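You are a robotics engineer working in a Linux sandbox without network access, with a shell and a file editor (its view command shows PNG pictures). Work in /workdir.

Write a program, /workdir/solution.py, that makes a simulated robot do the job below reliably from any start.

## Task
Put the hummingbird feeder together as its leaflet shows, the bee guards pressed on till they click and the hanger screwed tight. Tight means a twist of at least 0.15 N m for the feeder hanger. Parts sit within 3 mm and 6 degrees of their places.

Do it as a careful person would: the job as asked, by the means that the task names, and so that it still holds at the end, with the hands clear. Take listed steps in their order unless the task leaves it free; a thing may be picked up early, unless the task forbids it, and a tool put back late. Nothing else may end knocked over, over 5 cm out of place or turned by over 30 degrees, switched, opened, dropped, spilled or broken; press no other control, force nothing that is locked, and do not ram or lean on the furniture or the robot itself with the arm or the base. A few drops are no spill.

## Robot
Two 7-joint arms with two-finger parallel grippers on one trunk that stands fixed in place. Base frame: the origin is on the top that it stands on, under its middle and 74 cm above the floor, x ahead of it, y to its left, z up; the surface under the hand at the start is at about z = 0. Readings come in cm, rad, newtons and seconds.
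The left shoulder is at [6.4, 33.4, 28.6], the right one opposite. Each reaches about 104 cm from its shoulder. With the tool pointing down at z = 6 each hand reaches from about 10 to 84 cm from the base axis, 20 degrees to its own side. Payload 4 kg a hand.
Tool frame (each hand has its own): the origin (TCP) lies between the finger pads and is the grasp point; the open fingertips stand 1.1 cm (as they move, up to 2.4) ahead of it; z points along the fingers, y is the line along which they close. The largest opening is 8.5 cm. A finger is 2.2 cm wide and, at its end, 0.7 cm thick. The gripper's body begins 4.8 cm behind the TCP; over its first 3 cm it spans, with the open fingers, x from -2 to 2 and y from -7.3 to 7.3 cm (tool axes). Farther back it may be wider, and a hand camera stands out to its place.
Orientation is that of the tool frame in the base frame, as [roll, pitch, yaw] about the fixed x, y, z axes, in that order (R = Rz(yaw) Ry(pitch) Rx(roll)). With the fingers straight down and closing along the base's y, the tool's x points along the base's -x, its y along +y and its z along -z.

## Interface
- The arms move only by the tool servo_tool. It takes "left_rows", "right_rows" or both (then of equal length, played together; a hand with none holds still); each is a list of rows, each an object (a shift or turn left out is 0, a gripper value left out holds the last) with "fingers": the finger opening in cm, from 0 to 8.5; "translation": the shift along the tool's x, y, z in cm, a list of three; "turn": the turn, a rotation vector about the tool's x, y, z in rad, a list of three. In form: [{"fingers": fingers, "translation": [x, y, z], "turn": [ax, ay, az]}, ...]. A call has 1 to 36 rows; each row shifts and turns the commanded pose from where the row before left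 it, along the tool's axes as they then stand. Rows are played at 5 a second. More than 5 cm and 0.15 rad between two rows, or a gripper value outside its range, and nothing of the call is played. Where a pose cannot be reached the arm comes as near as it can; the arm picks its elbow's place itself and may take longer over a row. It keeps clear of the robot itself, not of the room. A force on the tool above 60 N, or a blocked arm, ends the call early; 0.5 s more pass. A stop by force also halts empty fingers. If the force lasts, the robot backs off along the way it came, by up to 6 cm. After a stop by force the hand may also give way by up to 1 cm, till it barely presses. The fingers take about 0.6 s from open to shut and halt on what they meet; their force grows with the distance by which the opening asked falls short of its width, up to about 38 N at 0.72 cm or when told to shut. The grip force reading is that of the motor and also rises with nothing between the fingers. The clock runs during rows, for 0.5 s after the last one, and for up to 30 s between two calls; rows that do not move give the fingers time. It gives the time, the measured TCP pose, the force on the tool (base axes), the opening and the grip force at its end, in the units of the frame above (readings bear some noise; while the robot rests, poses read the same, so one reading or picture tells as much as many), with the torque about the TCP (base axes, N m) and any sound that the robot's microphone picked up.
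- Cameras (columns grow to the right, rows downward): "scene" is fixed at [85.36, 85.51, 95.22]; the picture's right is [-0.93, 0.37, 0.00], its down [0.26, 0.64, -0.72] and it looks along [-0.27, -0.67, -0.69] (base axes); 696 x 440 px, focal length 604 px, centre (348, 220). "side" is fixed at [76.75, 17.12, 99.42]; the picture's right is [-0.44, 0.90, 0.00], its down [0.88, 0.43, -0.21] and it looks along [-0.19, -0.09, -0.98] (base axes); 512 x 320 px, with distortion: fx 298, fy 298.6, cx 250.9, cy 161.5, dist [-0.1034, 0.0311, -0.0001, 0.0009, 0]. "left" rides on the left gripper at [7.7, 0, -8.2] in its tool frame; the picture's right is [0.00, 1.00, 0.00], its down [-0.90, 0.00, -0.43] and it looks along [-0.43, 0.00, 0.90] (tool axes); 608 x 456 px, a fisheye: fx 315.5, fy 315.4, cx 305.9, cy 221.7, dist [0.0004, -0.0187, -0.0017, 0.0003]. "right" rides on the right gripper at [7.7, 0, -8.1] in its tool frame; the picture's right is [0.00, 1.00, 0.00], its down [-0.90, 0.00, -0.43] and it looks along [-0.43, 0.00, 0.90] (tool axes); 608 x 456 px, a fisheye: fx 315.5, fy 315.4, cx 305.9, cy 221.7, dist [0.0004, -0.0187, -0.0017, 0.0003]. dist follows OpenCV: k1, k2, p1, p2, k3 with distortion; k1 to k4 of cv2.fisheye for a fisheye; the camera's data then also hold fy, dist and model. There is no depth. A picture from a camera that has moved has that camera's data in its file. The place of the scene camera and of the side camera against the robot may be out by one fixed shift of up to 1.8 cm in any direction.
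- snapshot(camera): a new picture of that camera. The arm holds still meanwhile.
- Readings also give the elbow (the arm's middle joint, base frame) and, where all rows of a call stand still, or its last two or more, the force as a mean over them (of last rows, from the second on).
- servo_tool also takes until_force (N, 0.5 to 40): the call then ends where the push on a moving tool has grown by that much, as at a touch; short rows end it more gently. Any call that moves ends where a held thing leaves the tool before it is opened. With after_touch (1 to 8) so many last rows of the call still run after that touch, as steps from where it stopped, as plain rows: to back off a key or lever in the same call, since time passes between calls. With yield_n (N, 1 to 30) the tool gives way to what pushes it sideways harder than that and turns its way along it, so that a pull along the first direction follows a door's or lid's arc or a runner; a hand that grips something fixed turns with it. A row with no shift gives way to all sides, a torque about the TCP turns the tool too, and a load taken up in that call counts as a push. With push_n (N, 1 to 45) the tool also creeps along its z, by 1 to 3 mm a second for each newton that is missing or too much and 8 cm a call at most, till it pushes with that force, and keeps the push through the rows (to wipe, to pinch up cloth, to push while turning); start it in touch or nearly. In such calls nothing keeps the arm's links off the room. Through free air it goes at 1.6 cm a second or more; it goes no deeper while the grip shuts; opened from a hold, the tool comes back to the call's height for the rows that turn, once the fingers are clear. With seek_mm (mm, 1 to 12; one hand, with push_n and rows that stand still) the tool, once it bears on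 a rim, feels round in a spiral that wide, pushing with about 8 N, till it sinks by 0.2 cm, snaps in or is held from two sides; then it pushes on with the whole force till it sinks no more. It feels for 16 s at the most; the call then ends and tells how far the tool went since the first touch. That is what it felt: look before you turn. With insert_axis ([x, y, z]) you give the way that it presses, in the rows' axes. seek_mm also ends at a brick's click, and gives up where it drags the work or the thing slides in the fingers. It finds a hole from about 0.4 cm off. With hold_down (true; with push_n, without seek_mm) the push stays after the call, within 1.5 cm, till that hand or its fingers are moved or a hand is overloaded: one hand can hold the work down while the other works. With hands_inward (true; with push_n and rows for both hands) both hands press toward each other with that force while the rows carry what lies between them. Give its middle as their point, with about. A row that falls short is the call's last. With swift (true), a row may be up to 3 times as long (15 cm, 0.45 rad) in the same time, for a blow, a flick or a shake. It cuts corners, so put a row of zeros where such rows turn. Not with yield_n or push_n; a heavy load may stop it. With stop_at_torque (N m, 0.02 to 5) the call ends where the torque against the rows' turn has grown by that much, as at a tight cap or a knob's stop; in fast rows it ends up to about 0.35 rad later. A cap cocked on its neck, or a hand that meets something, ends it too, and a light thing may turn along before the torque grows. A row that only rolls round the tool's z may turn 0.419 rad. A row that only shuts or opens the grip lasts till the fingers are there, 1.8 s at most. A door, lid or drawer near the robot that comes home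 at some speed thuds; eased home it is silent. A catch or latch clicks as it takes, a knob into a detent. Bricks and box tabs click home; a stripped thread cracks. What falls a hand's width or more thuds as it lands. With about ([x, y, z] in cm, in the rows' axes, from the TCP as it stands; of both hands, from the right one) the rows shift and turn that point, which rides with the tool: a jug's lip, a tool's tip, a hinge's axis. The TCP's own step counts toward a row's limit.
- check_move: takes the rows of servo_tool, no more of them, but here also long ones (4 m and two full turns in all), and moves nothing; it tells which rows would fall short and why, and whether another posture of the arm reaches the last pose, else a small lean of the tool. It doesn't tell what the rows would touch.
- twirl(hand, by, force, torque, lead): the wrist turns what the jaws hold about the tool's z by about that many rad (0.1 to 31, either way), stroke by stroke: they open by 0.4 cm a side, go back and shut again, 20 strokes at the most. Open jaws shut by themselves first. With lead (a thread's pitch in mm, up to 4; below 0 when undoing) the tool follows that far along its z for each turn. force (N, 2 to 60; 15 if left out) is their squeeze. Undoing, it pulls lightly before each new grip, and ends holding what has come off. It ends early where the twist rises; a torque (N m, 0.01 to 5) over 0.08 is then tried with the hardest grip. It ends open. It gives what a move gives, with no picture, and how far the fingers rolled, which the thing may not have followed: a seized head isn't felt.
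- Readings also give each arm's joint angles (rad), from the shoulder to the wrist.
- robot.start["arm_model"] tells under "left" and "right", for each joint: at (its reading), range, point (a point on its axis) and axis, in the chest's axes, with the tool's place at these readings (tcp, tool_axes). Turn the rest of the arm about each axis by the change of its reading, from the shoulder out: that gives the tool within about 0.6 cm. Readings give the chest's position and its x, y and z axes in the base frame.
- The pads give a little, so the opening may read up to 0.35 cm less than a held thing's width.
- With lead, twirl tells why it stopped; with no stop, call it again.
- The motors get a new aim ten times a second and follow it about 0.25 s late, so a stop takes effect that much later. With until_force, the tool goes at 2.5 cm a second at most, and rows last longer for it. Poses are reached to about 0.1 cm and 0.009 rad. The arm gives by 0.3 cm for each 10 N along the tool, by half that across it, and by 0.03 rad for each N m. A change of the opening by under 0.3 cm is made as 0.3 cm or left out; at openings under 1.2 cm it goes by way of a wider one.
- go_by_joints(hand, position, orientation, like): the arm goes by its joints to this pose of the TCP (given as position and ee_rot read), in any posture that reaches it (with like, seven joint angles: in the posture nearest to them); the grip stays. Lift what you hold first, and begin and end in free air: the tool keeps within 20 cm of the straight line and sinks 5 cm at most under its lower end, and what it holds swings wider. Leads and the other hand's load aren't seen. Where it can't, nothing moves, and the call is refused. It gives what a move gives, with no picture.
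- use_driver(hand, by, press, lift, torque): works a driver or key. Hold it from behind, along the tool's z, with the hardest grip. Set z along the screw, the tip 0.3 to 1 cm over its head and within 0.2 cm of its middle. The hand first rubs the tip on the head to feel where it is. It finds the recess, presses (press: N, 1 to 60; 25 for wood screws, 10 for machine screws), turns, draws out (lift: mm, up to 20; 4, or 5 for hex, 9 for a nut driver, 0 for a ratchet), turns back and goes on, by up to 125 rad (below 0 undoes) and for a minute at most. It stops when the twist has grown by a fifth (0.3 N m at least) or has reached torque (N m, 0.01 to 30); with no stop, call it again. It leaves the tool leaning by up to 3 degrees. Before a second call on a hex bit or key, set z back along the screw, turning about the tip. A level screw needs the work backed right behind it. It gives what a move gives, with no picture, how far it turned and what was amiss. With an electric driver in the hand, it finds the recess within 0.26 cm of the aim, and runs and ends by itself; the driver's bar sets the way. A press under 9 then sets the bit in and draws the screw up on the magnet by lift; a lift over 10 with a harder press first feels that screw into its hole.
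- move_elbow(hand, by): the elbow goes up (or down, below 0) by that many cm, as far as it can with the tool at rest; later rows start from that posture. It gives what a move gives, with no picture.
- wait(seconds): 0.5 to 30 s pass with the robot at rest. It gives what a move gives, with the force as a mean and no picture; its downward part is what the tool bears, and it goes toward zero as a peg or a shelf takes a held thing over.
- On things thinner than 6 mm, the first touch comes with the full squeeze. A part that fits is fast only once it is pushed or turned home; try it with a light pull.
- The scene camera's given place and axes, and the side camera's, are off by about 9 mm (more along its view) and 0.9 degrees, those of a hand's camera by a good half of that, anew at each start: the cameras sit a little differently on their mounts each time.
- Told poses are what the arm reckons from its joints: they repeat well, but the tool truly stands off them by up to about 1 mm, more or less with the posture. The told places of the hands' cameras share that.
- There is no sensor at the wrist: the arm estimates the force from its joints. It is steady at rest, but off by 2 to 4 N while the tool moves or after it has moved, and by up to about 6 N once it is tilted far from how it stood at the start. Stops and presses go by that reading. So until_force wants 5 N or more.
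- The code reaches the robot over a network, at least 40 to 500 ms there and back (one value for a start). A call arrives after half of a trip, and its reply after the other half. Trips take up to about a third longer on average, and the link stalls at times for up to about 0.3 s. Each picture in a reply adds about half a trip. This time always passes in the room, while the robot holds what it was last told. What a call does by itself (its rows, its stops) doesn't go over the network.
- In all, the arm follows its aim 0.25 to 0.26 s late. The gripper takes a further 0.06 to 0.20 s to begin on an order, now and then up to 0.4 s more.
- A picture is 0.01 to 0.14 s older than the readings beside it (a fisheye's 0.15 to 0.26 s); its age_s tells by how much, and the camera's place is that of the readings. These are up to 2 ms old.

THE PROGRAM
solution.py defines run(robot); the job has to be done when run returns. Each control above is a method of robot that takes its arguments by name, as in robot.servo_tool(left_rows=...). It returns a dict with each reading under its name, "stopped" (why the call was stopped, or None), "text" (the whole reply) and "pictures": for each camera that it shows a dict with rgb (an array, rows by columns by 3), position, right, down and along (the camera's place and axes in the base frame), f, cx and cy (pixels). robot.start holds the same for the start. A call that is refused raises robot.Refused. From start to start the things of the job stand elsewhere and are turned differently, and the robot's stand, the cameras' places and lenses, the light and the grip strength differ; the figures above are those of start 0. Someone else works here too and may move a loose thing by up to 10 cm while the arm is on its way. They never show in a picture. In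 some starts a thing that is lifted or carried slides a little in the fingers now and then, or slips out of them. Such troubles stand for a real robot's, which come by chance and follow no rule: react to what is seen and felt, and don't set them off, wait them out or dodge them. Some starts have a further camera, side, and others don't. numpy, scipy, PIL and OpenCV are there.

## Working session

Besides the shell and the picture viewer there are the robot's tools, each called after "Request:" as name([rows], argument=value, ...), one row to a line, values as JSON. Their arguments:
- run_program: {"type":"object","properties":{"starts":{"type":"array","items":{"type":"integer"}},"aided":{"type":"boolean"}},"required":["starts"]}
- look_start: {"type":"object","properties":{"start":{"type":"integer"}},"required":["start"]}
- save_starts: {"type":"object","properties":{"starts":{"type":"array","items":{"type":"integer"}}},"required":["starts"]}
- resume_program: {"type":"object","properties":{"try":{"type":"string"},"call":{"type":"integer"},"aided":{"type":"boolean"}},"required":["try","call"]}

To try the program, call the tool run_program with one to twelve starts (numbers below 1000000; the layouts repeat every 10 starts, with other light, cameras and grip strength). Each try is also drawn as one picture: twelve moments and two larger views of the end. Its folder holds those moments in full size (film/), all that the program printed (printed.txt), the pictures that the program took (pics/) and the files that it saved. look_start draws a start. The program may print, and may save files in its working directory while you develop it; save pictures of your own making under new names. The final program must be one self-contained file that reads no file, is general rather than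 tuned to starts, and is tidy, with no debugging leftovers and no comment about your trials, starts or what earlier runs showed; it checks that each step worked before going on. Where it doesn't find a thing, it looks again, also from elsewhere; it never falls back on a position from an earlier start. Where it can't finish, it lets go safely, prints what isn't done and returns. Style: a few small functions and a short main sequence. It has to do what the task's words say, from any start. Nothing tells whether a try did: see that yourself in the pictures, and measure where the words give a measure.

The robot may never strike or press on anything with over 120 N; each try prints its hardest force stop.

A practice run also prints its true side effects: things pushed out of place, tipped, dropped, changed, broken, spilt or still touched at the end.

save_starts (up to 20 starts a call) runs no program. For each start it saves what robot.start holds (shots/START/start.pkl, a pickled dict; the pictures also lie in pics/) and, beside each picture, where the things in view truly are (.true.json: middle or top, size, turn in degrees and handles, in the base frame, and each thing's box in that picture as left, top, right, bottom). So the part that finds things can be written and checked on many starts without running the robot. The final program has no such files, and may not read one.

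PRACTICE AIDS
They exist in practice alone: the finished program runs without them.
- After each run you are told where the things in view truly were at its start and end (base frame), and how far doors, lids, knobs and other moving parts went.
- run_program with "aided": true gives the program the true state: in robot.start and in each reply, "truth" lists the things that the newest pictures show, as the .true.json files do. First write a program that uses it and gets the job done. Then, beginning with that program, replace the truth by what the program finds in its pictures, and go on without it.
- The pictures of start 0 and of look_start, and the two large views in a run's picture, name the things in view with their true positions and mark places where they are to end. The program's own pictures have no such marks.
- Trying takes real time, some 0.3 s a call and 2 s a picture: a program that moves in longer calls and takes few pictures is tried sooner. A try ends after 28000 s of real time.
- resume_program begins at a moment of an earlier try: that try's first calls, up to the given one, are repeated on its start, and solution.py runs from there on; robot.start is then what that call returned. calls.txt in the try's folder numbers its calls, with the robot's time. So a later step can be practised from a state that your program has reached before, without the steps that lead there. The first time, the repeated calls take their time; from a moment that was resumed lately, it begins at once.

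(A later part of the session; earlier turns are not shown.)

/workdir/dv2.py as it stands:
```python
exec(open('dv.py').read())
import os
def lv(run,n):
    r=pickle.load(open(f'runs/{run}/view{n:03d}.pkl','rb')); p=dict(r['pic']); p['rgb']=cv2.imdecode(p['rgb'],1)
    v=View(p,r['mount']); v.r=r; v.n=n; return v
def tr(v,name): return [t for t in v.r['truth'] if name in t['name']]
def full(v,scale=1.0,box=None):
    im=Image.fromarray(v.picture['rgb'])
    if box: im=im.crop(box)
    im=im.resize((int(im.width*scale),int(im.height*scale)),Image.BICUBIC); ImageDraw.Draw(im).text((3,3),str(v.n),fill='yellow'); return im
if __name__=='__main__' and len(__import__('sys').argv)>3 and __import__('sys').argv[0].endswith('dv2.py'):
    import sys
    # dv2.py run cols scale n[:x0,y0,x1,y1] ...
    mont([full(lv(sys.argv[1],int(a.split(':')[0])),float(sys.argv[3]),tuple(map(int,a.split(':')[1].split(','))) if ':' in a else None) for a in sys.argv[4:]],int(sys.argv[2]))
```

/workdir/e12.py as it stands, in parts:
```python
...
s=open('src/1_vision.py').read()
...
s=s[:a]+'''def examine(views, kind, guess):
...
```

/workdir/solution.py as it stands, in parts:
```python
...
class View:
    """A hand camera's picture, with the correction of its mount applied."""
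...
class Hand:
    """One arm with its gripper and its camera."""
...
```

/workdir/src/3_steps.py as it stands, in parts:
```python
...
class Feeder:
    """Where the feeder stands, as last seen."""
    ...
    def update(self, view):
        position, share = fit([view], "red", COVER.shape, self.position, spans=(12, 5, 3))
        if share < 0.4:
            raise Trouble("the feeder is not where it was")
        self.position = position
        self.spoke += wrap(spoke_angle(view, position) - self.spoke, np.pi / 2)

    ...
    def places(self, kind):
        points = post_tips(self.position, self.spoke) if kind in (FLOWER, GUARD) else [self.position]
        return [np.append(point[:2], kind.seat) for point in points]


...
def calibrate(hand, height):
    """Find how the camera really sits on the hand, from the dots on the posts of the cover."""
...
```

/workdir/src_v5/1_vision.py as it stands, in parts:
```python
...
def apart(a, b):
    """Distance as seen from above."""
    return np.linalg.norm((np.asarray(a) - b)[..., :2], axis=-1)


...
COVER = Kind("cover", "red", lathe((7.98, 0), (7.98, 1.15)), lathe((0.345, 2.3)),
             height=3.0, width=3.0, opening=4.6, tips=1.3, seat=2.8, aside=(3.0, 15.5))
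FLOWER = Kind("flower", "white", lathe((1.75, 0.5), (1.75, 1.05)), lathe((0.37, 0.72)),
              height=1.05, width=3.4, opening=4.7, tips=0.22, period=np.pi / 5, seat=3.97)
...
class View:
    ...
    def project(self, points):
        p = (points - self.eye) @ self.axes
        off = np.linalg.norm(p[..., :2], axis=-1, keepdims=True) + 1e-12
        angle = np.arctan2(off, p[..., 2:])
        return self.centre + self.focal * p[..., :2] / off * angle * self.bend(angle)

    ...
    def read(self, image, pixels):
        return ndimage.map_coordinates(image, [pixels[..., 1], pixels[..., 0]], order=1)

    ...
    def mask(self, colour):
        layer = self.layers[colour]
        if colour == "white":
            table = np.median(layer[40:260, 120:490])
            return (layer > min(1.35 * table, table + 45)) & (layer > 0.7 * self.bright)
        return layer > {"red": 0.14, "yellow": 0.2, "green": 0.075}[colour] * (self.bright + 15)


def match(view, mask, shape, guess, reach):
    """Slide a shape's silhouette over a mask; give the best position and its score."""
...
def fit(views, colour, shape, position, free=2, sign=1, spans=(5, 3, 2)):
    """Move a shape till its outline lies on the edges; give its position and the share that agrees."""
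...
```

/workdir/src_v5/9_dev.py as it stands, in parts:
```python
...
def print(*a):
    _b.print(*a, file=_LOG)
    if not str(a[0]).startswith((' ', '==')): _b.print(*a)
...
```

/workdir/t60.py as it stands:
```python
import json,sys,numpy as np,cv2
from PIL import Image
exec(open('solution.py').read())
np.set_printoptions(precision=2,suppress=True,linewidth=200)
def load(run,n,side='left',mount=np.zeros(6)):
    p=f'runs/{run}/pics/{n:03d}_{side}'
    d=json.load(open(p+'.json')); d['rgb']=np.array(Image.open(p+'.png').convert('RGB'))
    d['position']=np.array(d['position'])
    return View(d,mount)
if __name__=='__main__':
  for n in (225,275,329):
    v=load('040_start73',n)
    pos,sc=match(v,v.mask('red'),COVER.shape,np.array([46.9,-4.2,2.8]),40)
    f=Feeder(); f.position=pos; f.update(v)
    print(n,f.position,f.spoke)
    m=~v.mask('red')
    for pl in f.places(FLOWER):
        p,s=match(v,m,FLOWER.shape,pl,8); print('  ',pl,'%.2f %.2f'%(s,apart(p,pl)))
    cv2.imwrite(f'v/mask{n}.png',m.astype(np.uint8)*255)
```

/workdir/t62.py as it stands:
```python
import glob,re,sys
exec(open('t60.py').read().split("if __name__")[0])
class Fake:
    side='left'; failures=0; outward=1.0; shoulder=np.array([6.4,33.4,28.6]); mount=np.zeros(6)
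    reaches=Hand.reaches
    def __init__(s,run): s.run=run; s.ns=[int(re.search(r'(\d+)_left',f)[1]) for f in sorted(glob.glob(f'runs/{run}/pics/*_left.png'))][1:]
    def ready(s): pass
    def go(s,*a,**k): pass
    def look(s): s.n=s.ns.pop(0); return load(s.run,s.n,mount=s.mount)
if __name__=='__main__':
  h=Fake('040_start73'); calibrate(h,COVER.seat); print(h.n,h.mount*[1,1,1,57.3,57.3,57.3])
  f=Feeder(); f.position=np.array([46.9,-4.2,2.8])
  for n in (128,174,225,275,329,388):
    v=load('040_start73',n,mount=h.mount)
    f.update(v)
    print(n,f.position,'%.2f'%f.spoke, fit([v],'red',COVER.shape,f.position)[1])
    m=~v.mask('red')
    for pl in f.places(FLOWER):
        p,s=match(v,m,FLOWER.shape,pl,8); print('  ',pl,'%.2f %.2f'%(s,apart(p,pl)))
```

```bash
cd /workdir; cat > t63.py <<'EOF'
exec(open('t62.py').read().split("if __name__")[0])
h=Fake('040_start73'); calibrate(h,COVER.seat)
f=Feeder(); f.position=np.array([46.9,-4.2,2.8])
for n in (121,167,219,275,329,382):
    v=load('040_start73',n,mount=h.mount)
    f.update(v)
    m=~v.mask('red')
    print(n,f.position,'%.2f'%f.spoke, '%.2f'%fit([v],'red',COVER.shape,f.position)[1],[ '%.2f/%.2f'%(s,apart(p,pl)) for pl in f.places(FLOWER) for p,s in [match(v,m,FLOWER.shape,pl,8)]])
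v=load('040_start73',275,mount=h.mount)
rgb=v.picture['rgb'][40:280,170:430]
ratio=(v.layers['red']/(v.bright+15))[40:280,170:430]
m=(~v.mask('red'))[40:280,170:430]
out=np.hstack([rgb[...,::-1],np.dstack([np.clip(ratio*400,0,255)]*3).astype(np.uint8),np.dstack([m*255]*3).astype(np.uint8)])
cv2.imwrite('v/m.png',cv2.resize(out,None,fx=2,fy=2,interpolation=cv2.INTER_NEAREST))
print(np.histogram(ratio,np.arange(-0.05,0.8,0.05))[0])
EOF
python3 t63.py
```

```text
Traceback (most recent call last):
  File "/workdir/t63.py", line 1, in <module>
    exec(open('t62.py').read().split("if __name__")[0])
    ~~~~^^^^^^^^^^^^^^^^^^^^^^^^^^^^^^^^^^^^^^^^^^^^^^^
  File "<string>", line 2
    exec(open('t60.py').read().split("
                                     ^
SyntaxError: unterminated string literal (detected at line 2)
```

View /workdir/v/m.png

```text
The path /workdir/v/m.png does not exist. Please provide a valid path.
```

```bash
cd /workdir; cat > replay.py <<'EOF'
import json,sys,glob,re,numpy as np,cv2
from PIL import Image
exec(open('solution.py').read())
np.set_printoptions(precision=2,suppress=True,linewidth=200)
def load(run,n,side='left',mount=np.zeros(6)):
    p=f'runs/{run}/pics/{n:03d}_{side}'
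    d=json.load(open(p+'.json')); d['rgb']=np.array(Image.open(p+'.png').convert('RGB'))
    d['position']=np.array(d['position'])
    return View(d,mount)
class Fake:
    side='left'; failures=0; outward=1.0; shoulder=np.array([6.4,33.4,28.6]); mount=np.zeros(6)
    reaches=Hand.reaches
    def __init__(s,run): s.run=run; s.ns=[int(re.search(r'(\d+)_left',f)[1]) for f in sorted(glob.glob(f'runs/{run}/pics/*_left.png'),key=lambda f:int(re.search(r'(\d+)_left',f)[1]))][1:]
    def ready(s): pass
    def go(s,*a,**k): pass
    def look(s): s.n=s.ns.pop(0); return load(s.run,s.n,mount=s.mount)
EOF
sed -i '1s/.*/exec(open("replay.py").read())/' t63.py; python3 t63.py
```

```text
121 [46.84 -4.06  2.8 ] 0.16 1.00 ['0.00/0.71', '0.00/0.28', '0.00/0.78', '0.00/0.64']
167 [46.89 -4.04  2.8 ] 0.15 1.00 ['0.62/0.11', '0.00/0.00', '0.00/0.60', '0.00/0.77']
219 [46.9  -4.05  2.8 ] 0.15 0.97 ['0.71/0.11', '0.53/0.09', '0.00/0.69', '0.00/0.81']
275 [46.9  -4.04  2.8 ] 0.16 0.97 ['0.68/0.08', '0.52/0.09', '0.55/0.00', '0.00/0.73']
329 [46.9  -4.05  2.8 ] 0.16 0.97 ['0.74/0.08', '0.54/0.00', '0.56/0.12', '0.00/0.64']
382 [46.87 -4.09  2.8 ] 0.16 0.67 ['0.55/0.22', '0.31/0.16', '0.22/0.35', '0.36/0.11']
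[    0  7627 16033  5481  1616  1029   899   860   976  1364  1520  1837  1931  2784  4526 13530]
```

View /workdir/v/m.png

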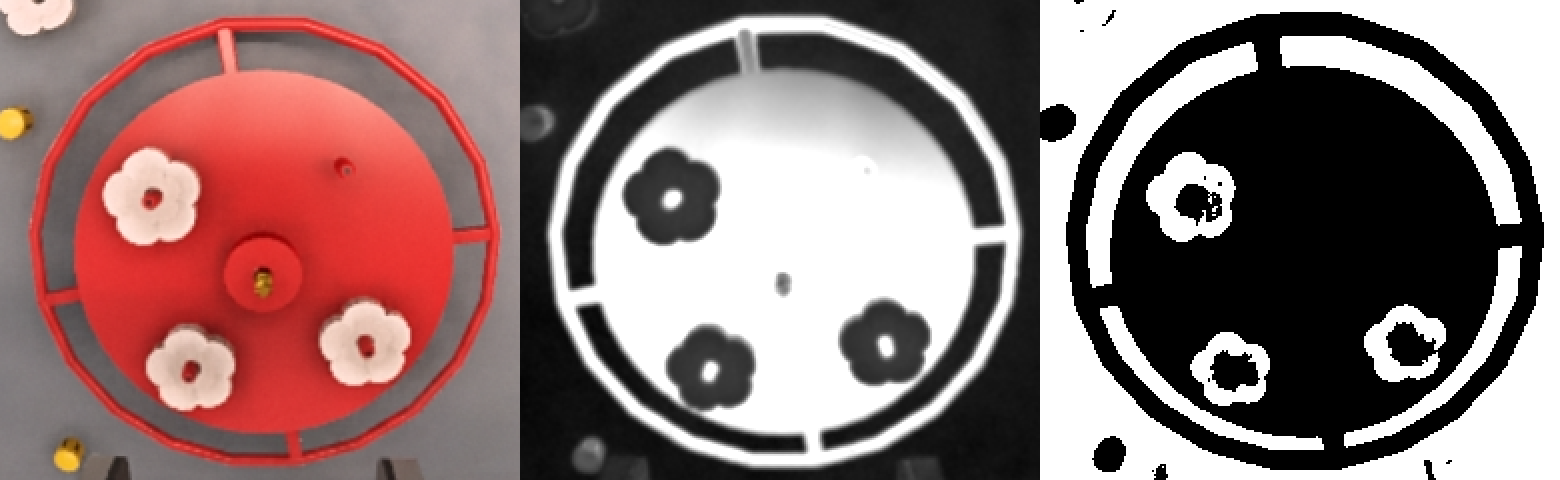

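```bash
cd /workdir; ls shots | tr '\n' ' '; echo; ls runs | wc -l; ls runs | sed 's/_.*//' | uniq -c | tr '\n' ' '; cat > t64.py <<'EOF'
exec(open("replay.py").read())
import os
rows={}
for d in sorted(glob.glob('runs/0*_start*')):
    st=int(d.split('start')[1].split('_')[0]) if d.split('start')[1].split('_')[0].isdigit() else -1
    for side in ('left','right'):
        f=f'{d}/pics/000_{side}.png'
        if not os.path.exists(f) or (st,side) in rows: continue
        a=np.array(Image.open(f).convert('RGB')).astype(float)
        g=np.median(a[400:450,200:410].reshape(-1,3)[a[400:450,200:410].reshape(-1,3).max(1)<90],axis=0)
        gm=a[400:450,200:410].reshape(-1,3); gm=gm[gm.max(1)<90].mean(0)
        t=np.median(a[120:220,250:360].reshape(-1,3),axis=0)
        rows[st,side]=(gm,t)
for (st,side),(g,t) in sorted(rows.items(),key=lambda x:x[1][0][0]/x[1][0][2]):
    pass
L=sorted(rows.items(),key=lambda x:x[1][0][0]/x[1][0][2])
print(len(L))
for (st,side),(g,t) in L[:6]+L[len(L)//2-2:len(L)//2+2]+L[-10:]:
    print(st,side,g,g/g[1],t,t/t[1])
EOF
python3 t64.py
```

```text
0 1 10 11 12 13 14 15 16 17 18 19 2 3 4 5 6 7 8 9 
104
      1 002       1 003       1 004       2 005       1 006       1 007       1 008       1 009       1 010       1 011       1 012       1 013       1 014       2 015       6 016       1 017       8 018       1 019       8 020      12 021       1 022       1 023       1 024       1 025       1 026       1 027       1 028       1 029       1 030       1 031       1 032       1 033       1 034      12 035       1 036       1 037      12 038       1 039      12 040 138
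64 left [33.01 36.64 40.53] [0.9  1.   1.11] [127. 146. 168.] [0.87 1.   1.15]
26 left [28.82 30.93 32.74] [0.93 1.   1.06] [100. 116. 129.] [0.86 1.   1.11]
44 left [43.88 45.41 47.53] [0.97 1.   1.05] [118. 135. 157.] [0.87 1.   1.16]
47 right [37.26 38.41 40.34] [0.97 1.   1.05] [145. 161. 180.] [0.9  1.   1.12]
14 left [42.84 44.8  45.5 ] [0.96 1.   1.02] [134. 149. 166.] [0.9  1.   1.11]
35 left [35.9  37.29 37.85] [0.96 1.   1.01] [102. 114. 124.] [0.89 1.   1.09]
64 right [45.16 40.34 35.91] [1.12 1.   0.89] [135. 143. 152.] [0.94 1.   1.06]
52 left [47.82 43.6  37.84] [1.1  1.   0.87] [110. 120. 128.] [0.92 1.   1.07]
61 right [46.   40.49 36.3 ] [1.14 1.   0.9 ] [122. 128. 136.] [0.95 1.   1.06]
49 left [51.61 46.13 40.72] [1.12 1.   0.88] [ 95. 106. 120.] [0.9  1.   1.13]
53 left [78.55 64.7  45.9 ] [1.21 1.   0.71] [125. 136. 146.] [0.92 1.   1.07]
76 right [60.31 46.87 35.16] [1.29 1.   0.75] [127. 126. 129.] [1.01 1.   1.02]
15 right [54.87 43.39 31.86] [1.26 1.   0.73] [115. 121. 130.] [0.95 1.   1.07]
11 right [65.1  51.05 37.57] [1.28 1.   0.74] [151. 148. 147.] [1.02 1.   0.99]
71 right [70.02 58.12 40.39] [1.2  1.   0.69] [115. 126. 132.] [0.91 1.   1.05]
68 right [70.74 58.23 40.72] [1.21 1.   0.7 ] [131. 143. 153.] [0.92 1.   1.07]
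63 left [64.88 51.43 36.54] [1.26 1.   0.71] [116. 121. 127.] [0.96 1.   1.05]
45 right [70.04 57.08 37.74] [1.23 1.   0.66] [140. 151. 157.] [0.93 1.   1.04]
73 left [74.76 55.97 40.14] [1.34 1.   0.72] [148. 142. 142.] [1.04 1.   1.  ]
13 right [60.63 46.39 31.47] [1.31 1.   0.68] [117. 120. 124.] [0.97 1.   1.03]
```

```bash
cd /workdir; cat > t65.py <<'EOF'
exec(open("replay.py").read())
import os,pickle
rows={}
for d in sorted(glob.glob('runs/0*_start*')):
    st=int(re.search(r'start(\d+)',d)[1])
    for side in ('left','right'):
        f=f'{d}/pics/000_{side}.png'
        if not os.path.exists(f) or (st,side) in rows: continue
        v=load(d[5:],0,side)
        g=np.stack(np.meshgrid(np.arange(32,66,1.),np.arange(-20,40,1.),[0.]),-1).reshape(-1,3)
        px=v.project(g); ok=(px[:,0]>100)&(px[:,0]<500)&(px[:,1]>5)&(px[:,1]<250)
        if ok.sum()<100: print('few',st,side); continue
        c=np.stack([v.read(p,px[ok]) for p in v.rgb],-1)
        t=np.median(c/c[:,1:2],axis=0)
        rows[st,side]=(t[0],t[2],np.median(c[:,1]))
a=np.array(list(rows.values())); k=list(rows)
print(len(a),a.mean(0),a.std(0)*100)
print('r/g',np.sort(a[:,0]).round(2)); print('b/g',np.sort(a[:,1]).round(2))
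print([(k[i],a[i].round(2).tolist()) for i in np.argsort(-a[:,0])[:6]])
print([(k[i],a[i].round(2).tolist()) for i in np.argsort(a[:,0])[:4]])
print(np.percentile(a[:,2],[0,5,50,95,100]))
pickle.dump(rows,open('/tmp/tints.pkl','wb'))
EOF
python3 t65.py
```

```text
138 [  0.91   1.09 128.49] [   3.69    3.9  1644.6 ]
r/g [0.81 0.82 0.83 0.83 0.83 0.85 0.85 0.85 0.85 0.86 0.86 0.87 0.87 0.87 0.87 0.87 0.88 0.88 0.88 0.88 0.88 0.88 0.88 0.88 0.88 0.88 0.88 0.88 0.88 0.88 0.89 0.89 0.89 0.89 0.89 0.89 0.89 0.89 0.9
 0.9  0.9  0.9  0.9  0.9  0.9  0.9  0.9  0.9  0.9  0.9  0.9  0.9  0.9  0.91 0.91 0.91 0.91 0.91 0.91 0.91 0.91 0.91 0.91 0.91 0.91 0.91 0.91 0.91 0.91 0.91 0.91 0.91 0.91 0.92 0.92 0.92 0.92 0.92
 0.92 0.92 0.92 0.92 0.92 0.92 0.92 0.92 0.92 0.93 0.93 0.93 0.93 0.93 0.93 0.93 0.93 0.93 0.93 0.93 0.93 0.93 0.93 0.93 0.94 0.94 0.94 0.94 0.94 0.94 0.94 0.94 0.94 0.94 0.94 0.94 0.94 0.95 0.95
 0.95 0.95 0.95 0.95 0.95 0.95 0.95 0.95 0.96 0.96 0.96 0.97 0.97 0.97 0.97 0.97 0.98 0.98 1.   1.   1.06]
b/g [0.99 1.   1.   1.01 1.01 1.02 1.02 1.03 1.03 1.03 1.03 1.03 1.03 1.03 1.04 1.04 1.04 1.04 1.04 1.04 1.04 1.04 1.04 1.04 1.05 1.05 1.05 1.05 1.05 1.06 1.06 1.06 1.06 1.06 1.06 1.06 1.06 1.06 1.06
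 1.07 1.07 1.07 1.07 1.07 1.07 1.07 1.07 1.07 1.07 1.08 1.08 1.08 1.08 1.08 1.08 1.08 1.09 1.09 1.09 1.09 1.09 1.09 1.09 1.09 1.09 1.09 1.09 1.09 1.09 1.09 1.09 1.09 1.09 1.09 1.09 1.09 1.09 1.1
 1.1  1.1  1.1  1.1  1.1  1.1  1.1  1.1  1.1  1.1  1.1  1.1  1.1  1.1  1.1  1.1  1.1  1.11 1.11 1.11 1.11 1.11 1.11 1.11 1.11 1.11 1.12 1.12 1.12 1.12 1.12 1.12 1.12 1.12 1.12 1.12 1.12 1.12 1.12
 1.13 1.13 1.13 1.13 1.13 1.13 1.13 1.14 1.14 1.14 1.14 1.15 1.15 1.15 1.16 1.16 1.16 1.17 1.17 1.17 1.18]
[((73, 'left'), [1.06, 0.99, 143.86]), ((11, 'right'), [1.0, 1.03, 131.59]), ((76, 'right'), [1.0, 1.04, 116.38]), ((37, 'right'), [0.98, 1.03, 157.26]), ((5, 'left'), [0.98, 1.0, 107.49]), ((73, 'right'), [0.97, 1.04, 157.16])]
[((43, 'left'), [0.81, 1.16, 117.71]), ((24, 'right'), [0.82, 1.15, 128.12]), ((54, 'right'), [0.83, 1.15, 116.49]), ((54, 'left'), [0.83, 1.17, 114.88])]
[ 96.2  102.61 127.85 156.89 190.13]
```

```bash
cd /workdir; for f in runs/*/log.txt; do grep -n "left the tool" $f | grep ">" | while read l; do n=${l%%:*}; echo "$f: $(head -n $n $f | grep -E "measure|check_hold" | grep measure | tail -1 | cut -c1-70) || $(echo $l | cut -c1-70)"; done; done; grep -l "left the tool" runs/*/printed.txt | tr '\n' ' '
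```

```text
runs/020_start25/log.txt:     > 358.7 l [54.47  9.65 14.61] F [-2.  -0.3  0. ] T [-0.02 -0.22 -0 || 93: > 358.7 l [54.47 9.65 14.61] F [-2. -0.3 0. ] T [-0.02 -0.22 -0.14
runs/021_start24/log.txt:     > 792.2 l [55.39 27.41 14.68] F [ 1.  -2.4 -2.6] T [0.23 0.14 0.05 || 265: > 792.2 l [55.39 27.41 14.68] F [ 1. -2.4 -2.6] T [0.23 0.14 0.05
runs/021_start34/log.txt:     > 80.1 r [ 47.33 -29.87  10.18] F [-1.9  0.9 -1.3] T [-0.09 -0.25  || 13: > 80.1 r [ 47.33 -29.87 10.18] F [-1.9 0.9 -1.3] T [-0.09 -0.25 -0
runs/021_start36/log.txt:     > 76.8 r [ 50.2  -31.04  15.69] F [-1.1  0.  -1.7] T [ 0.01 -0.13  || 13: > 76.8 r [ 50.2 -31.04 15.69] F [-1.1 0. -1.7] T [ 0.01 -0.13 0. ]
runs/021_start36/log.txt:     > 790.7 l [40.72 25.63 18.54] F [0.6 0.9 1.2] T [-0.07  0.17 -0.13 || 289: > 790.7 l [40.72 25.63 18.54] F [0.6 0.9 1.2] T [-0.07 0.17 -0.13
runs/021_start37/log.txt:     > 349.0 l [65.91  5.1  13.99] F [0.3 1.8 2.2] T [-0.1  -0.04  0.04 || 104: > 349.0 l [65.91 5.1 13.99] F [0.3 1.8 2.2] T [-0.1 -0.04 0.04] w
runs/030_start40/log.txt:     > 488.1 l [40.11 14.61 15.  ] F [ 0.7 -0.5  0. ] T [ 0.26  0.12 -0 || 96: > 488.1 l [40.11 14.61 15. ] F [ 0.7 -0.5 0. ] T [ 0.26 0.12 -0.18
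runs/031_start40/log.txt:     > 1332.5 r [53.01 14.95 11.72] F [ 0.4 -0.5  0.2] T [ 0.12 -0.09   || 208: > 1332.5 r [53.01 14.95 11.72] F [ 0.4 -0.5 0.2] T [ 0.12 -0.09 0
runs/034_start40/log.txt:     > 413.8 l [46.75 18.02 19.54] F [ 1.2 -1.6 -0.6] T [ 0.58  0.24 -0 || 71: > 413.8 l [46.75 18.02 19.54] F [ 1.2 -1.6 -0.6] T [ 0.58 0.24 -0.
runs/034_start40/log.txt:     > 549.6 l [47.02 18.17 13.97] F [ 1.1 -1.5  0. ] T [0.46 0.25 0.02 || 143: > 549.6 l [47.02 18.17 13.97] F [ 1.1 -1.5 0. ] T [0.46 0.25 0.02
runs/035_start44/log.txt:     > 738.1 l [39.41  3.77 14.75] F [1.7 0.8 0.1] T [-0.18  0.38 -0.01 || 211: > 738.1 l [39.41 3.77 14.75] F [1.7 0.8 0.1] T [-0.18 0.38 -0.01]
runs/035_start49/log.txt:     > 918.1 l [47.59 17.55  6.1 ] F [-0.1  1.  -2.1] T [-0.19  0.08 -0 || 151: > 918.1 l [47.59 17.55 6.1 ] F [-0.1 1. -2.1] T [-0.19 0.08 -0.16
runs/035_start50/log.txt:     > 451.3 l [46.35 11.21 14.79] F [-1.  -0.6 -1.5] T [ 0.11 -0.2   0 || 146: > 451.3 l [46.35 11.21 14.79] F [-1. -0.6 -1.5] T [ 0.11 -0.2 0.0
runs/036_start44/log.txt:     > 932.4 r [ 46.99 -20.23  29.88] F [ 1.8 -0.2 -1.8] T [ 0.16  0.31 || 24: > 932.4 r [ 46.99 -20.23 29.88] F [ 1.8 -0.2 -1.8] T [ 0.16 0.31 -
runs/020_start25/printed.txt runs/021_start24/printed.txt runs/021_start34/printed.txt runs/021_start36/printed.txt runs/021_start37/printed.txt runs/030_start40/printed.txt runs/034_start40/printed.txt runs/035_start44/printed.txt runs/035_start49/printed.txt runs/035_start50/printed.txt runs/036_start44/printed.txt runs/040_start66/printed.txt runs/040_start68/printed.txt 
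```

```bash
cd /workdir; grep -h -v "^The feeder\|^ \|^==" runs/0{20,21,35,38,40}_*/printed.txt | cut -c1-110 | sort | uniq -c | sort -rn | head -40
```

```text
     87 put_all: no hanger is in sight
     80 put_all: no bee guard is in sight
     23 put_all: the feeder is not where it was
     17 put_all: there is no room for the bee guard
     14 press_guard: a bee guard did not click
     14 calibrate: the cover is not where it was
     12 put_all: the flower is not where it was
     10 put_all: no flower is in sight
     10 put_all: no ant moat is in sight
      9 put_all: the flower has shifted in the fingers
      9 check_all: a bee guard is not in its place
      8 put_all: the bee guard is not where it was
      6 Not done: bee guards on the posts; bee guard 1 pressed home; bee guard 2 pressed home; bee guard 3 pressed hom
      5 put_cover: the cover is not where it was
      5 Not done: hanger on the stud; hanger screwed tight; left arm out of the way
      4 put_all: the left hand was stopped: stopped in row 5 (left hand): the held thing left the tool; the commanded 
      3 put_all: the ant moat is not where it was
      2 put_all: the left hand was stopped: stopped in row 4 (left hand): the held thing left the tool; the commanded 
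      2 put_all: the hanger has shifted in the fingers
      2 Not done: ant moat on the stud; hanger on the stud; hanger screwed tight; last check
      1 put_cover: the right hand was stopped: stopped in row 6 (right hand): the held thing left the tool; the comman
      1 put_cover: the right hand was stopped: stopped in row 4 (right hand): the held thing left the tool; the comman
      1 put_cover: the cover has shifted in the fingers
      1 put_all: the left hand was stopped: stopped in row 9 (right hand): the arm was blocked (hand on the other arm)
      1 put_all: the left hand was stopped: stopped in row 7 (left hand): the held thing left the tool; the commanded 
      1 put_all: the left hand was stopped: stopped in row 6 (left hand): the held thing left the tool; the commanded 
      1 put_all: the left hand was stopped: stopped in row 2 (left hand): the held thing left the tool; the commanded 
      1 put_all: the left hand was stopped: stopped in row 16 (left hand): the force on the tool passed its limit at 6
      1 put_all: the left hand does not reach there
      1 put_all: the flower does not sit in its place
      1 put_all: the bee guard has shifted in the fingers
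      1 put_all: the ant moat does not sit in its place
      1 calibrate: the cover's posts are not seen clearly
      1 Not done: flowers on the posts; bee guards on the posts; bee guard 1 pressed home; bee guard 2 pressed home; b
      1 Not done: bee guard 4 pressed home; ant moat on the stud; hanger on the stud; hanger screwed tight; last check
```

```bash
cd /workdir; cat runs/040_start75/printed.txt; python3 - <<'EOF'
import re
L=[l.split() for l in open('/workdir/runs/040_start75/calls.txt')]
# runs of servo calls
out=[];run=0
for l in L:
    if l[3]=='servo_tool': run+=1
    else:
        if run>=7: out.append(f'{l[0]}@{l[1]}:{run}')
        run=0
print(out)
EOF
grep -l "did not click" runs/0{2,3}*/log.txt; cat rig.py | head -40
```

```text
put_cover: the cover is not where it was
put_all: the flower has shifted in the fingers
press_guard: a bee guard did not click
The feeder is put together.
['203@295.5:7', '541@739.5:9', '561@766.3:9', '571@778.7:8', '581@792.0:8', '684@930.2:13', '711@965.5:10', '732@997.5:14', '749@1019.7:10', '776@1050.7:10']
runs/020_start25/log.txt
runs/038_start53/log.txt

_KN = {'flower': FLOWER, 'guard': GUARD, 'moat': MOAT, 'hanger': HANGER}
_W = {}
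def world(hand):
    """truth of loose parts, merged over scene snapshots"""
    t = hand.robot.snapshot(camera='scene').get('truth', []) 
    return [(k, np.array(i['centre']), i) for i in t for n, k in _KN.items() if n in i['name']]
def show(hand, tag=''):
    print('WORLD', tag, [(k.name[-5:], c.tolist(), i['tilt']) for k, c, i in world(hand)])
def obst(hand, feeder, me):
    w = [(k, c * [1, 1, 0]) for k, c, i in world(hand) if apart(c, me) > 0.8]
    return surroundings([c + (HANGER_ROOM if k is HANGER else k.shape) for k, c in w] + [feeder.position + FEEDER_ROOM])
def setup(robot, mount, pos, spoke):
    left, feeder = Hand(robot, "left"), Feeder()
    left.mount = np.array(mount); feeder.position = np.array(pos); feeder.spoke = np.radians(spoke)
    return left, feeder
def three(hand, guess):
    for shift in ((1, 0, 14), (-1, 13, 14), (-1, -13, 14)):
        hand.go(np.clip(guess + shift, -22, [70, 38, 14]), 0.0, 0.0, fingers=8.5)
        hand.look()
    print('three', _S['n'] - 2, guess)
def rig_turn(hand, helper, feeder, kind, c, axis_claim):
    ob = obst(hand, feeder, c); grip = shared(kind); half = kind.shape[:, 2].max() / 2
    if kind is FLOWER: grip = replace(kind, tips=0.4)
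    place, home = open_spot(helper, shared(kind), 0.0, 0.0, ob)
    seize(hand, grip, c, YAWS, [0.2, 0.4], ob)
    ih = (c + half * UP - hand.position) @ hand.axes, axis_claim @ hand.axes
    way_out(hand)
    try: hand_over(hand, helper, kind, *ih, home)
    finally: helper.let_go(); helper.park()
    return place
```

```bash
cd /workdir; grep -B22 -A28 "did not click" runs/038_start53/log.txt | cut -c1-170 | grep -v "^$" | head -60; sed -n '528,585p' runs/040_start75/calls.txt | awk '{printf "%s@%s%s ",$1,$2,substr($4,1,2)}'
```

```text
    > 578.4 l [42.86 -1.03  8.75] F [-1.8 -0.7 -1.2] T [ 0.06 -0.29  0.07] w 0.0 E [31. 20. 60.]  
== 578.4 press_guard [F 2]
    > 579.4 l [42.82 -1.   14.05] F [-0.8  0.5 -1.2] T [-0.04 -0.03  0.01] w 0.0 E [29. 22. 62.]  
    > 580.6 l [46.91 -4.16 20.96] F [-1.6  0.9 -0.4] T [-0.21 -0.22 -0.13] w 0.0 E [30. 21. 61.]  
  . inspect [L F] -> v102 [46.9  -4.15  2.8 ] spoke 9.0 share 0.96 TRUE [46.9, -4.1] z2.8 yaw 99.0 tilt 0
  . measure [v102 bee guard [43.85 -8.36  4.9 ]] -> [[43.94 -8.36  4.9 ] 0.00] share 1.00 TRUE [43.8, -8.3] z4.9 yaw 72.0 tilt 0
    > 583.2 l [43.85 -8.37 11.3 ] F [-1.8  0.2  0. ] T [-0.05 -0.32  0.  ] w 0.0 E [32. 16. 58.]  
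    > 586.1 l [44.   -8.4   8.76] F [-1.1  0.3  2.4] T [ 0.17 -0.18  0.04] w 0.0 E [32. 16. 56.] stopped in row 10 (left hand): the force on the tool changed by as much a
    > 587.1 l [44.   -8.4   8.74] F [-1.7  0.1  7.7] T [ 0.2  -0.19  0.03] w 0.0 E [32. 15. 56.]  
    > 588.1 l [43.98 -8.36  8.73] F [-1.7 -0.9 13.1] T [ 0.11 -0.24  0.01] w 0.0 E [32. 16. 57.]  
    > 589.1 l [43.97 -8.37  8.71] F [-1.7  0.  19.1] T [ 0.14 -0.23  0.01] w 0.0 E [32. 16. 57.]  
    > 590.1 l [43.99 -8.37  8.69] F [-2.2 -0.1 23.4] T [ 0.16 -0.2   0.  ] w 0.0 E [32. 16. 57.]  
    > 591.2 l [43.96 -8.35  8.58] F [-3.1 -0.9 26.8] T [ 0.22 -0.24  0.13] w 0.0 E [32. 16. 57.]  snap
    > 592.3 l [43.96 -8.34  8.69] F [-1.8 -1.5  1. ] T [ 0.23 -0.2   0.03] w 0.0 E [32. 16. 56.]  
== 592.3 press_guard [F 3]
    > 593.4 l [43.92 -8.32 14.03] F [-2.   1.   1.3] T [-0.16 -0.3   0.02] w 0.0 E [31. 17. 59.]  
    > 594.6 l [46.88 -4.26 21.01] F [-1.7 -1.1 -1.5] T [ 0.17 -0.4  -0.01] w 0.0 E [29. 20. 61.]  
  . inspect [L F] -> v103 [46.88 -4.15  2.8 ] spoke 8.8 share 0.96 TRUE [46.9, -4.1] z2.8 yaw 99.0 tilt 0
  . measure [v103 bee guard [51.08 -7.22  4.9 ]] -> [[51.14 -7.19  4.9 ] 0.00] share 0.82 TRUE [51.1, -7.1] z4.9 yaw 122.0 tilt 0
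    > 598.0 l [51.14 -7.22 11.53] F [-1.5  1.  -1.6] T [-0.11 -0.18  0.01] w 0.0 E [35. 16. 55.]  
    > 599.9 l [51.12 -7.22 10.09] F [-1.9  0.8  0.5] T [-0.06 -0.21  0.  ] w 0.0 E [35. 16. 54.] stopped in row 7 (left hand): the force on the tool changed by as much as
    > 601.7 l [51.14 -7.23  9.99] F [-3.  -0.2 -0.2] T [ 0.15 -0.3  -0.08] w 0.0 E [35. 16. 54.]  
press_guard: a bee guard did not click
    > 604.1 l [51.19 -7.22 10.05] F [-2.3  1.3  0.2] T [-0.11 -0.3   0.  ] w 3.59 E [35. 16. 54.]  
    > 606.2 l [51.1  -7.22 23.95] F [-1.6 -0.5  1.5] T [ 0.16 -0.22  0.12] w 3.59 E [32. 18. 58.]  
  . after let_go v104 []
    > 608.6 l [46.87 -4.1  20.99] F [-0.3 -0.9  0.5] T [ 0.24 -0.14  0.01] w 3.59 E [30. 21. 61.]  
  . inspect [L F] -> v105 [46.9  -4.16  2.8 ] spoke 8.8 share 0.96 TRUE [46.9, -4.1] z2.8 yaw 99.0 tilt 0
  . measure [v105 bee guard [51.09 -7.24  4.9 ]] -> [[51.16 -7.21  4.9 ] 0.00] share 0.75 TRUE [51.1, -7.1] z4.9 yaw 122.0 tilt 0
    > 611.9 l [51.21 -7.18 11.45] F [-1.5  1.1  0.3] T [-0.11 -0.17  0.07] w 0.0 E [34. 16. 55.]  
    > 615.0 l [51.22 -7.2   8.75] F [-1.6 -0.7  3. ] T [ 0.26 -0.22  0.07] w 0.0 E [35. 16. 54.] stopped in row 11 (left hand): the force on the tool changed by as much a
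    > 616.0 l [51.14 -7.19  8.74] F [-0.8 -0.2  6.7] T [ 0.12 -0.28  0.13] w 0.0 E [35. 16. 54.]  
    > 617.0 l [51.15 -7.2   8.72] F [-1.   0.9 11.2] T [-0.09 -0.25  0.08] w 0.0 E [35. 16. 54.]  
    > 618.0 l [51.14 -7.21  8.7 ] F [-0.7  1.3 16.7] T [-0.08 -0.16  0.11] w 0.0 E [35. 16. 54.]  
    > 619.1 l [51.13 -7.14  8.61] F [ 0.3 -0.9 18.5] T [ 0.1  -0.29  0.06] w 0.0 E [35. 16. 54.]  snap
    > 620.2 l [51.15 -7.22  8.71] F [-0.4  0.9  0.5] T [-0.05 -0.04  0.09] w 0.0 E [35. 16. 54.]  
== 620.2 put_all [R F ant moat]
  . inspect [L F] -> v106 [46.87 -4.14  2.8 ] spoke 8.8 share 0.96 TRUE [46.9, -4.1] z2.8 yaw 99.0 tilt 0
  . seated v106 ant moat False score 0.00 off 0.88 
  . agree [[v107 v108 v109] flower 0.00 0.64] -> [] 
  . agree [[v107 v108 v109] bee guard 0.00 0.64] -> [] 
  . agree [[v107 v108 v109] ant moat 0.00 0.64] -> [[48.76 25.07 -0.  ]] 
  . agree [[v107 v108 v109] hanger 0.00 0.64] -> [[34.51 27.63 -0.  ]] 
  . measure [v110 ant moat [48.61 25.   -0.  ]] -> [[48.68 25.02 -0.  ] 0.00] share 0.89 TRUE [48.7, 25.1] z0.0 yaw 123.0 tilt 0
  . best_grip [L ant moat [[48.68 25.02 -0.  ]] arr [0.00 -0.25 0.25 -0.40 0.40] arr] -> [[48.68 25.02 -0.  ] 0.00 0.00] 
  . measure [v111 ant moat [48.68 25.02 -0.  ]] -> [[48.65 25.03 -0.  ] 0.00] share 0.96 TRUE [48.7, 25.1] z0.0 yaw 123.0 tilt 0
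  . measure [v112 ant moat [48.65 25.03 -0.  ]] -> [[48.67 24.94 -0.  ] 0.00] share 0.96 TRUE [48.7, 25.0] z0.0 yaw 123.0 tilt 0
  . check_hold [L v112 0.35] -> None off [0.03 0.1  2.65] turn 0.00 w 4.81
  . measure [v113 ant moat [41.88 -4.1   8.  ]] -> [[41.87 -4.1   8.  ] 0.00] share 0.93 TRUE [41.9, -4.0] z8.0 yaw 123.0 tilt 0
  . check_hold [L v113 0.20] -> None off [0.02 0.09 2.65] turn 0.00 w 4.81
  . stud_top [v113 [46.87 -4.15  2.8 ]] -> [46.92 -4.22  6.8 ] share 0.86 score 0.86 TRUE [46.9, -4.1] z0.0 yaw 98.0 tilt 0
528@723.0sn 529@724.0se 530@725.2wa 531@725.4sn 532@726.8se 533@729.6se 534@730.7se 535@731.8se 536@732.9se 537@734.0se 538@735.1se 539@736.3se 540@738.3se 541@739.5wa 542@739.7sn 543@741.9se 544@743.4se 545@744.5se 546@745.6wa 547@746.9se 548@749.2se 549@751.0se 550@752.2wa 551@752.4sn 552@754.6se 553@757.4se 554@758.4se 555@759.5se 556@760.6se 557@761.7se 558@762.8se 559@763.8se 560@765.1se 561@766.3wa 562@766.5sn 563@767.9se 564@770.8se 565@771.9se 566@773.0se 567@774.0se 568@775.1se 569@776.2se 570@777.5se 571@778.7wa 572@779.1sn 573@780.8se 574@783.9se 575@785.0se 576@786.1se 577@787.2se 578@788.2se 579@789.4se 580@790.8se 581@792.0wa 582@792.2sn 583@793.4se 584@794.5se 585@797.6go 
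```

```bash
cd /workdir; cat > t66.py <<'EOF'
exec(open("replay.py").read())
import os,pickle
T=pickle.load(open('/tmp/tints.pkl','rb'))
def tint(view):
    table = np.stack(np.meshgrid(np.arange(54, 66), np.arange(-15, 15), [0.0]), -1)
    px=view.project(table)
    r,g,b=[view.read(p,px)+1 for p in view.rgb]
    return np.median(r/g),np.median(b/g),np.mean(g<20)
out=[]
for d in sorted(glob.glob('runs/0[234]*_start*')):
    if d[5:8] not in ('021','035','038','040'): continue
    st=int(re.search(r'start(\d+)',d)[1])
    for side in ('left','right'):
        ns=sorted(int(re.search(r'(\d+)_'+side,f)[1]) for f in glob.glob(f'{d}/pics/*_{side}.png'))
        if len(ns)<2: continue
        t=tint(load(d[5:],ns[1],side)); out.append((side=='left',*t,*T[st,side][:2]))
a=np.array(out,float)
for s in (0,1):
    b=a[a[:,0]==s]; print(s,len(b),b[:,1:].mean(0).round(3).tolist(),b[:,3].max(),(b[:,1:3]-b[:,4:6]).std(0).round(4).tolist(),abs(b[:,1:3]-b[:,4:6]).max(0))
EOF
python3 t66.py; cat devlib.py | head -40; cat t57.py | head -30
```

```text
0 48 [0.911, 1.087, 0.0, 0.916, 1.084] 0.0 [0.0045, 0.004] [0.01 0.01]
1 48 [0.924, 1.083, 0.0, 0.908, 1.095] 0.005555555555555556 [0.0072, 0.0066] [0.04 0.03]
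import numpy as np, pickle
from scipy.spatial.transform import Rotation as Rot

class Arm:
    verbose=False
    def __init__(s, robot, side):
        s.r, s.side, s.last = robot, side, robot.start
    @property
    def p(s): return np.array(s.last[s.side+'_position'])
    @property
    def R(s): return Rot.from_euler('xyz', s.last[s.side+'_ee_rot']).as_matrix()
    def g(s,k): return s.last[s.side+'_'+k]
    def rows(s, p, R, step=4.0, turn=0.14, fingers=None):
        p=np.array(p,float)
        rv = Rot.from_matrix(s.R.T@R).as_rotvec()
        n = max(1, int(np.ceil(max(np.linalg.norm(p-s.p)/step, np.linalg.norm(rv)/turn))))
        out=[];Rc=s.R
        for i in range(n):
            row={'translation':[float(x) for x in Rc.T@(p-s.p)/n],'turn':[float(x) for x in rv/n]}
            if fingers is not None: row['fingers']=fingers
            out.append(row); Rc=Rc@Rot.from_rotvec(rv/n).as_matrix()
        return out
    def servo(s,rows,**k):
        s.last=s.r.servo_tool(**{s.side+'_rows':rows},**k)
        return s.last
    def show(s,tag=''):
        print(tag,s.side,s.g('position'),s.g('ee_rot'),'F',s.g('wrist_force'),'T',s.g('ft_torque'),'w',s.g('width'),s.g('grasp_force'),(s.last['stopped'] or '')[:100],
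              [l for l in s.last['text'].split('\n') if not l.startswith(('left_','right_','chest','time')) and 'joints allow' not in l and not l.startswith('stopped')])
    def go(s,p,R=None,step=4.0,turn=0.14,fingers=None,**k):
        rows=s.rows(p,s.R if R is None else R,step,turn,fingers)
        for i in range(0,len(rows),36):
            s.servo(rows[i:i+36],**k)
        if s.verbose or np.linalg.norm(s.p-p)>0.4 or s.last['stopped']: s.show(str(np.round(p,2)))
    def grip(s,w):
        s.servo([{'fingers':w}]); s.show('grip')
    def snap(s,name=None,cam=None):
        s.last=s.r.wait(seconds=0.5)
        r=s.r.snapshot(camera=cam or s.side)
        r['tcp']=s.p; r['R']=s.R; r['read']={k:v for k,v in s.last.items() if k!='pictures'}
        if name: pickle.dump(r,open(name+'.pkl','wb'))
exec(open('dv2.py').read())
import glob
K={k.name:k for k in (COVER,*LOOSE)}
res={}
for d in sorted(glob.glob('runs/038_start*')):
    prev=None
    for f in sorted(glob.glob(d+'/view*.pkl')):
        r=pickle.load(open(f,'rb'))
        if r['load'] and not prev:
            v=lv(d[5:],int(f[-7:-4])); kind=K[r['load'][0]]; row=[]
            for m in ([1,1,1],[1,0,1]):
                e=r['tcp']+r['R']@(r['load'][1]*m)
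                p,sh=fit([v],kind.colour,kind.shape,e) if kind.hole is None else fit([v],kind.colour,kind.hole,e,sign=-1,spans=(4,3,2))
                row+=[sh,apart(p,e)]
            res.setdefault(kind.name,[]).append(row+[((p-r['tcp'])@r['R'])[1]])
        prev=r['load']
for k,v in res.items():
    v=np.array(v); print(k,len(v),'old share min',np.sort(v[:,0])[:3],'off max %.2f'%v[:,1].max(),'| new',np.sort(v[:,2])[:3],'off max %.2f'%v[:,3].max(),'y mean %.2f sd %.2f'%(v[:,4].mean(),v[:,4].std()))
```

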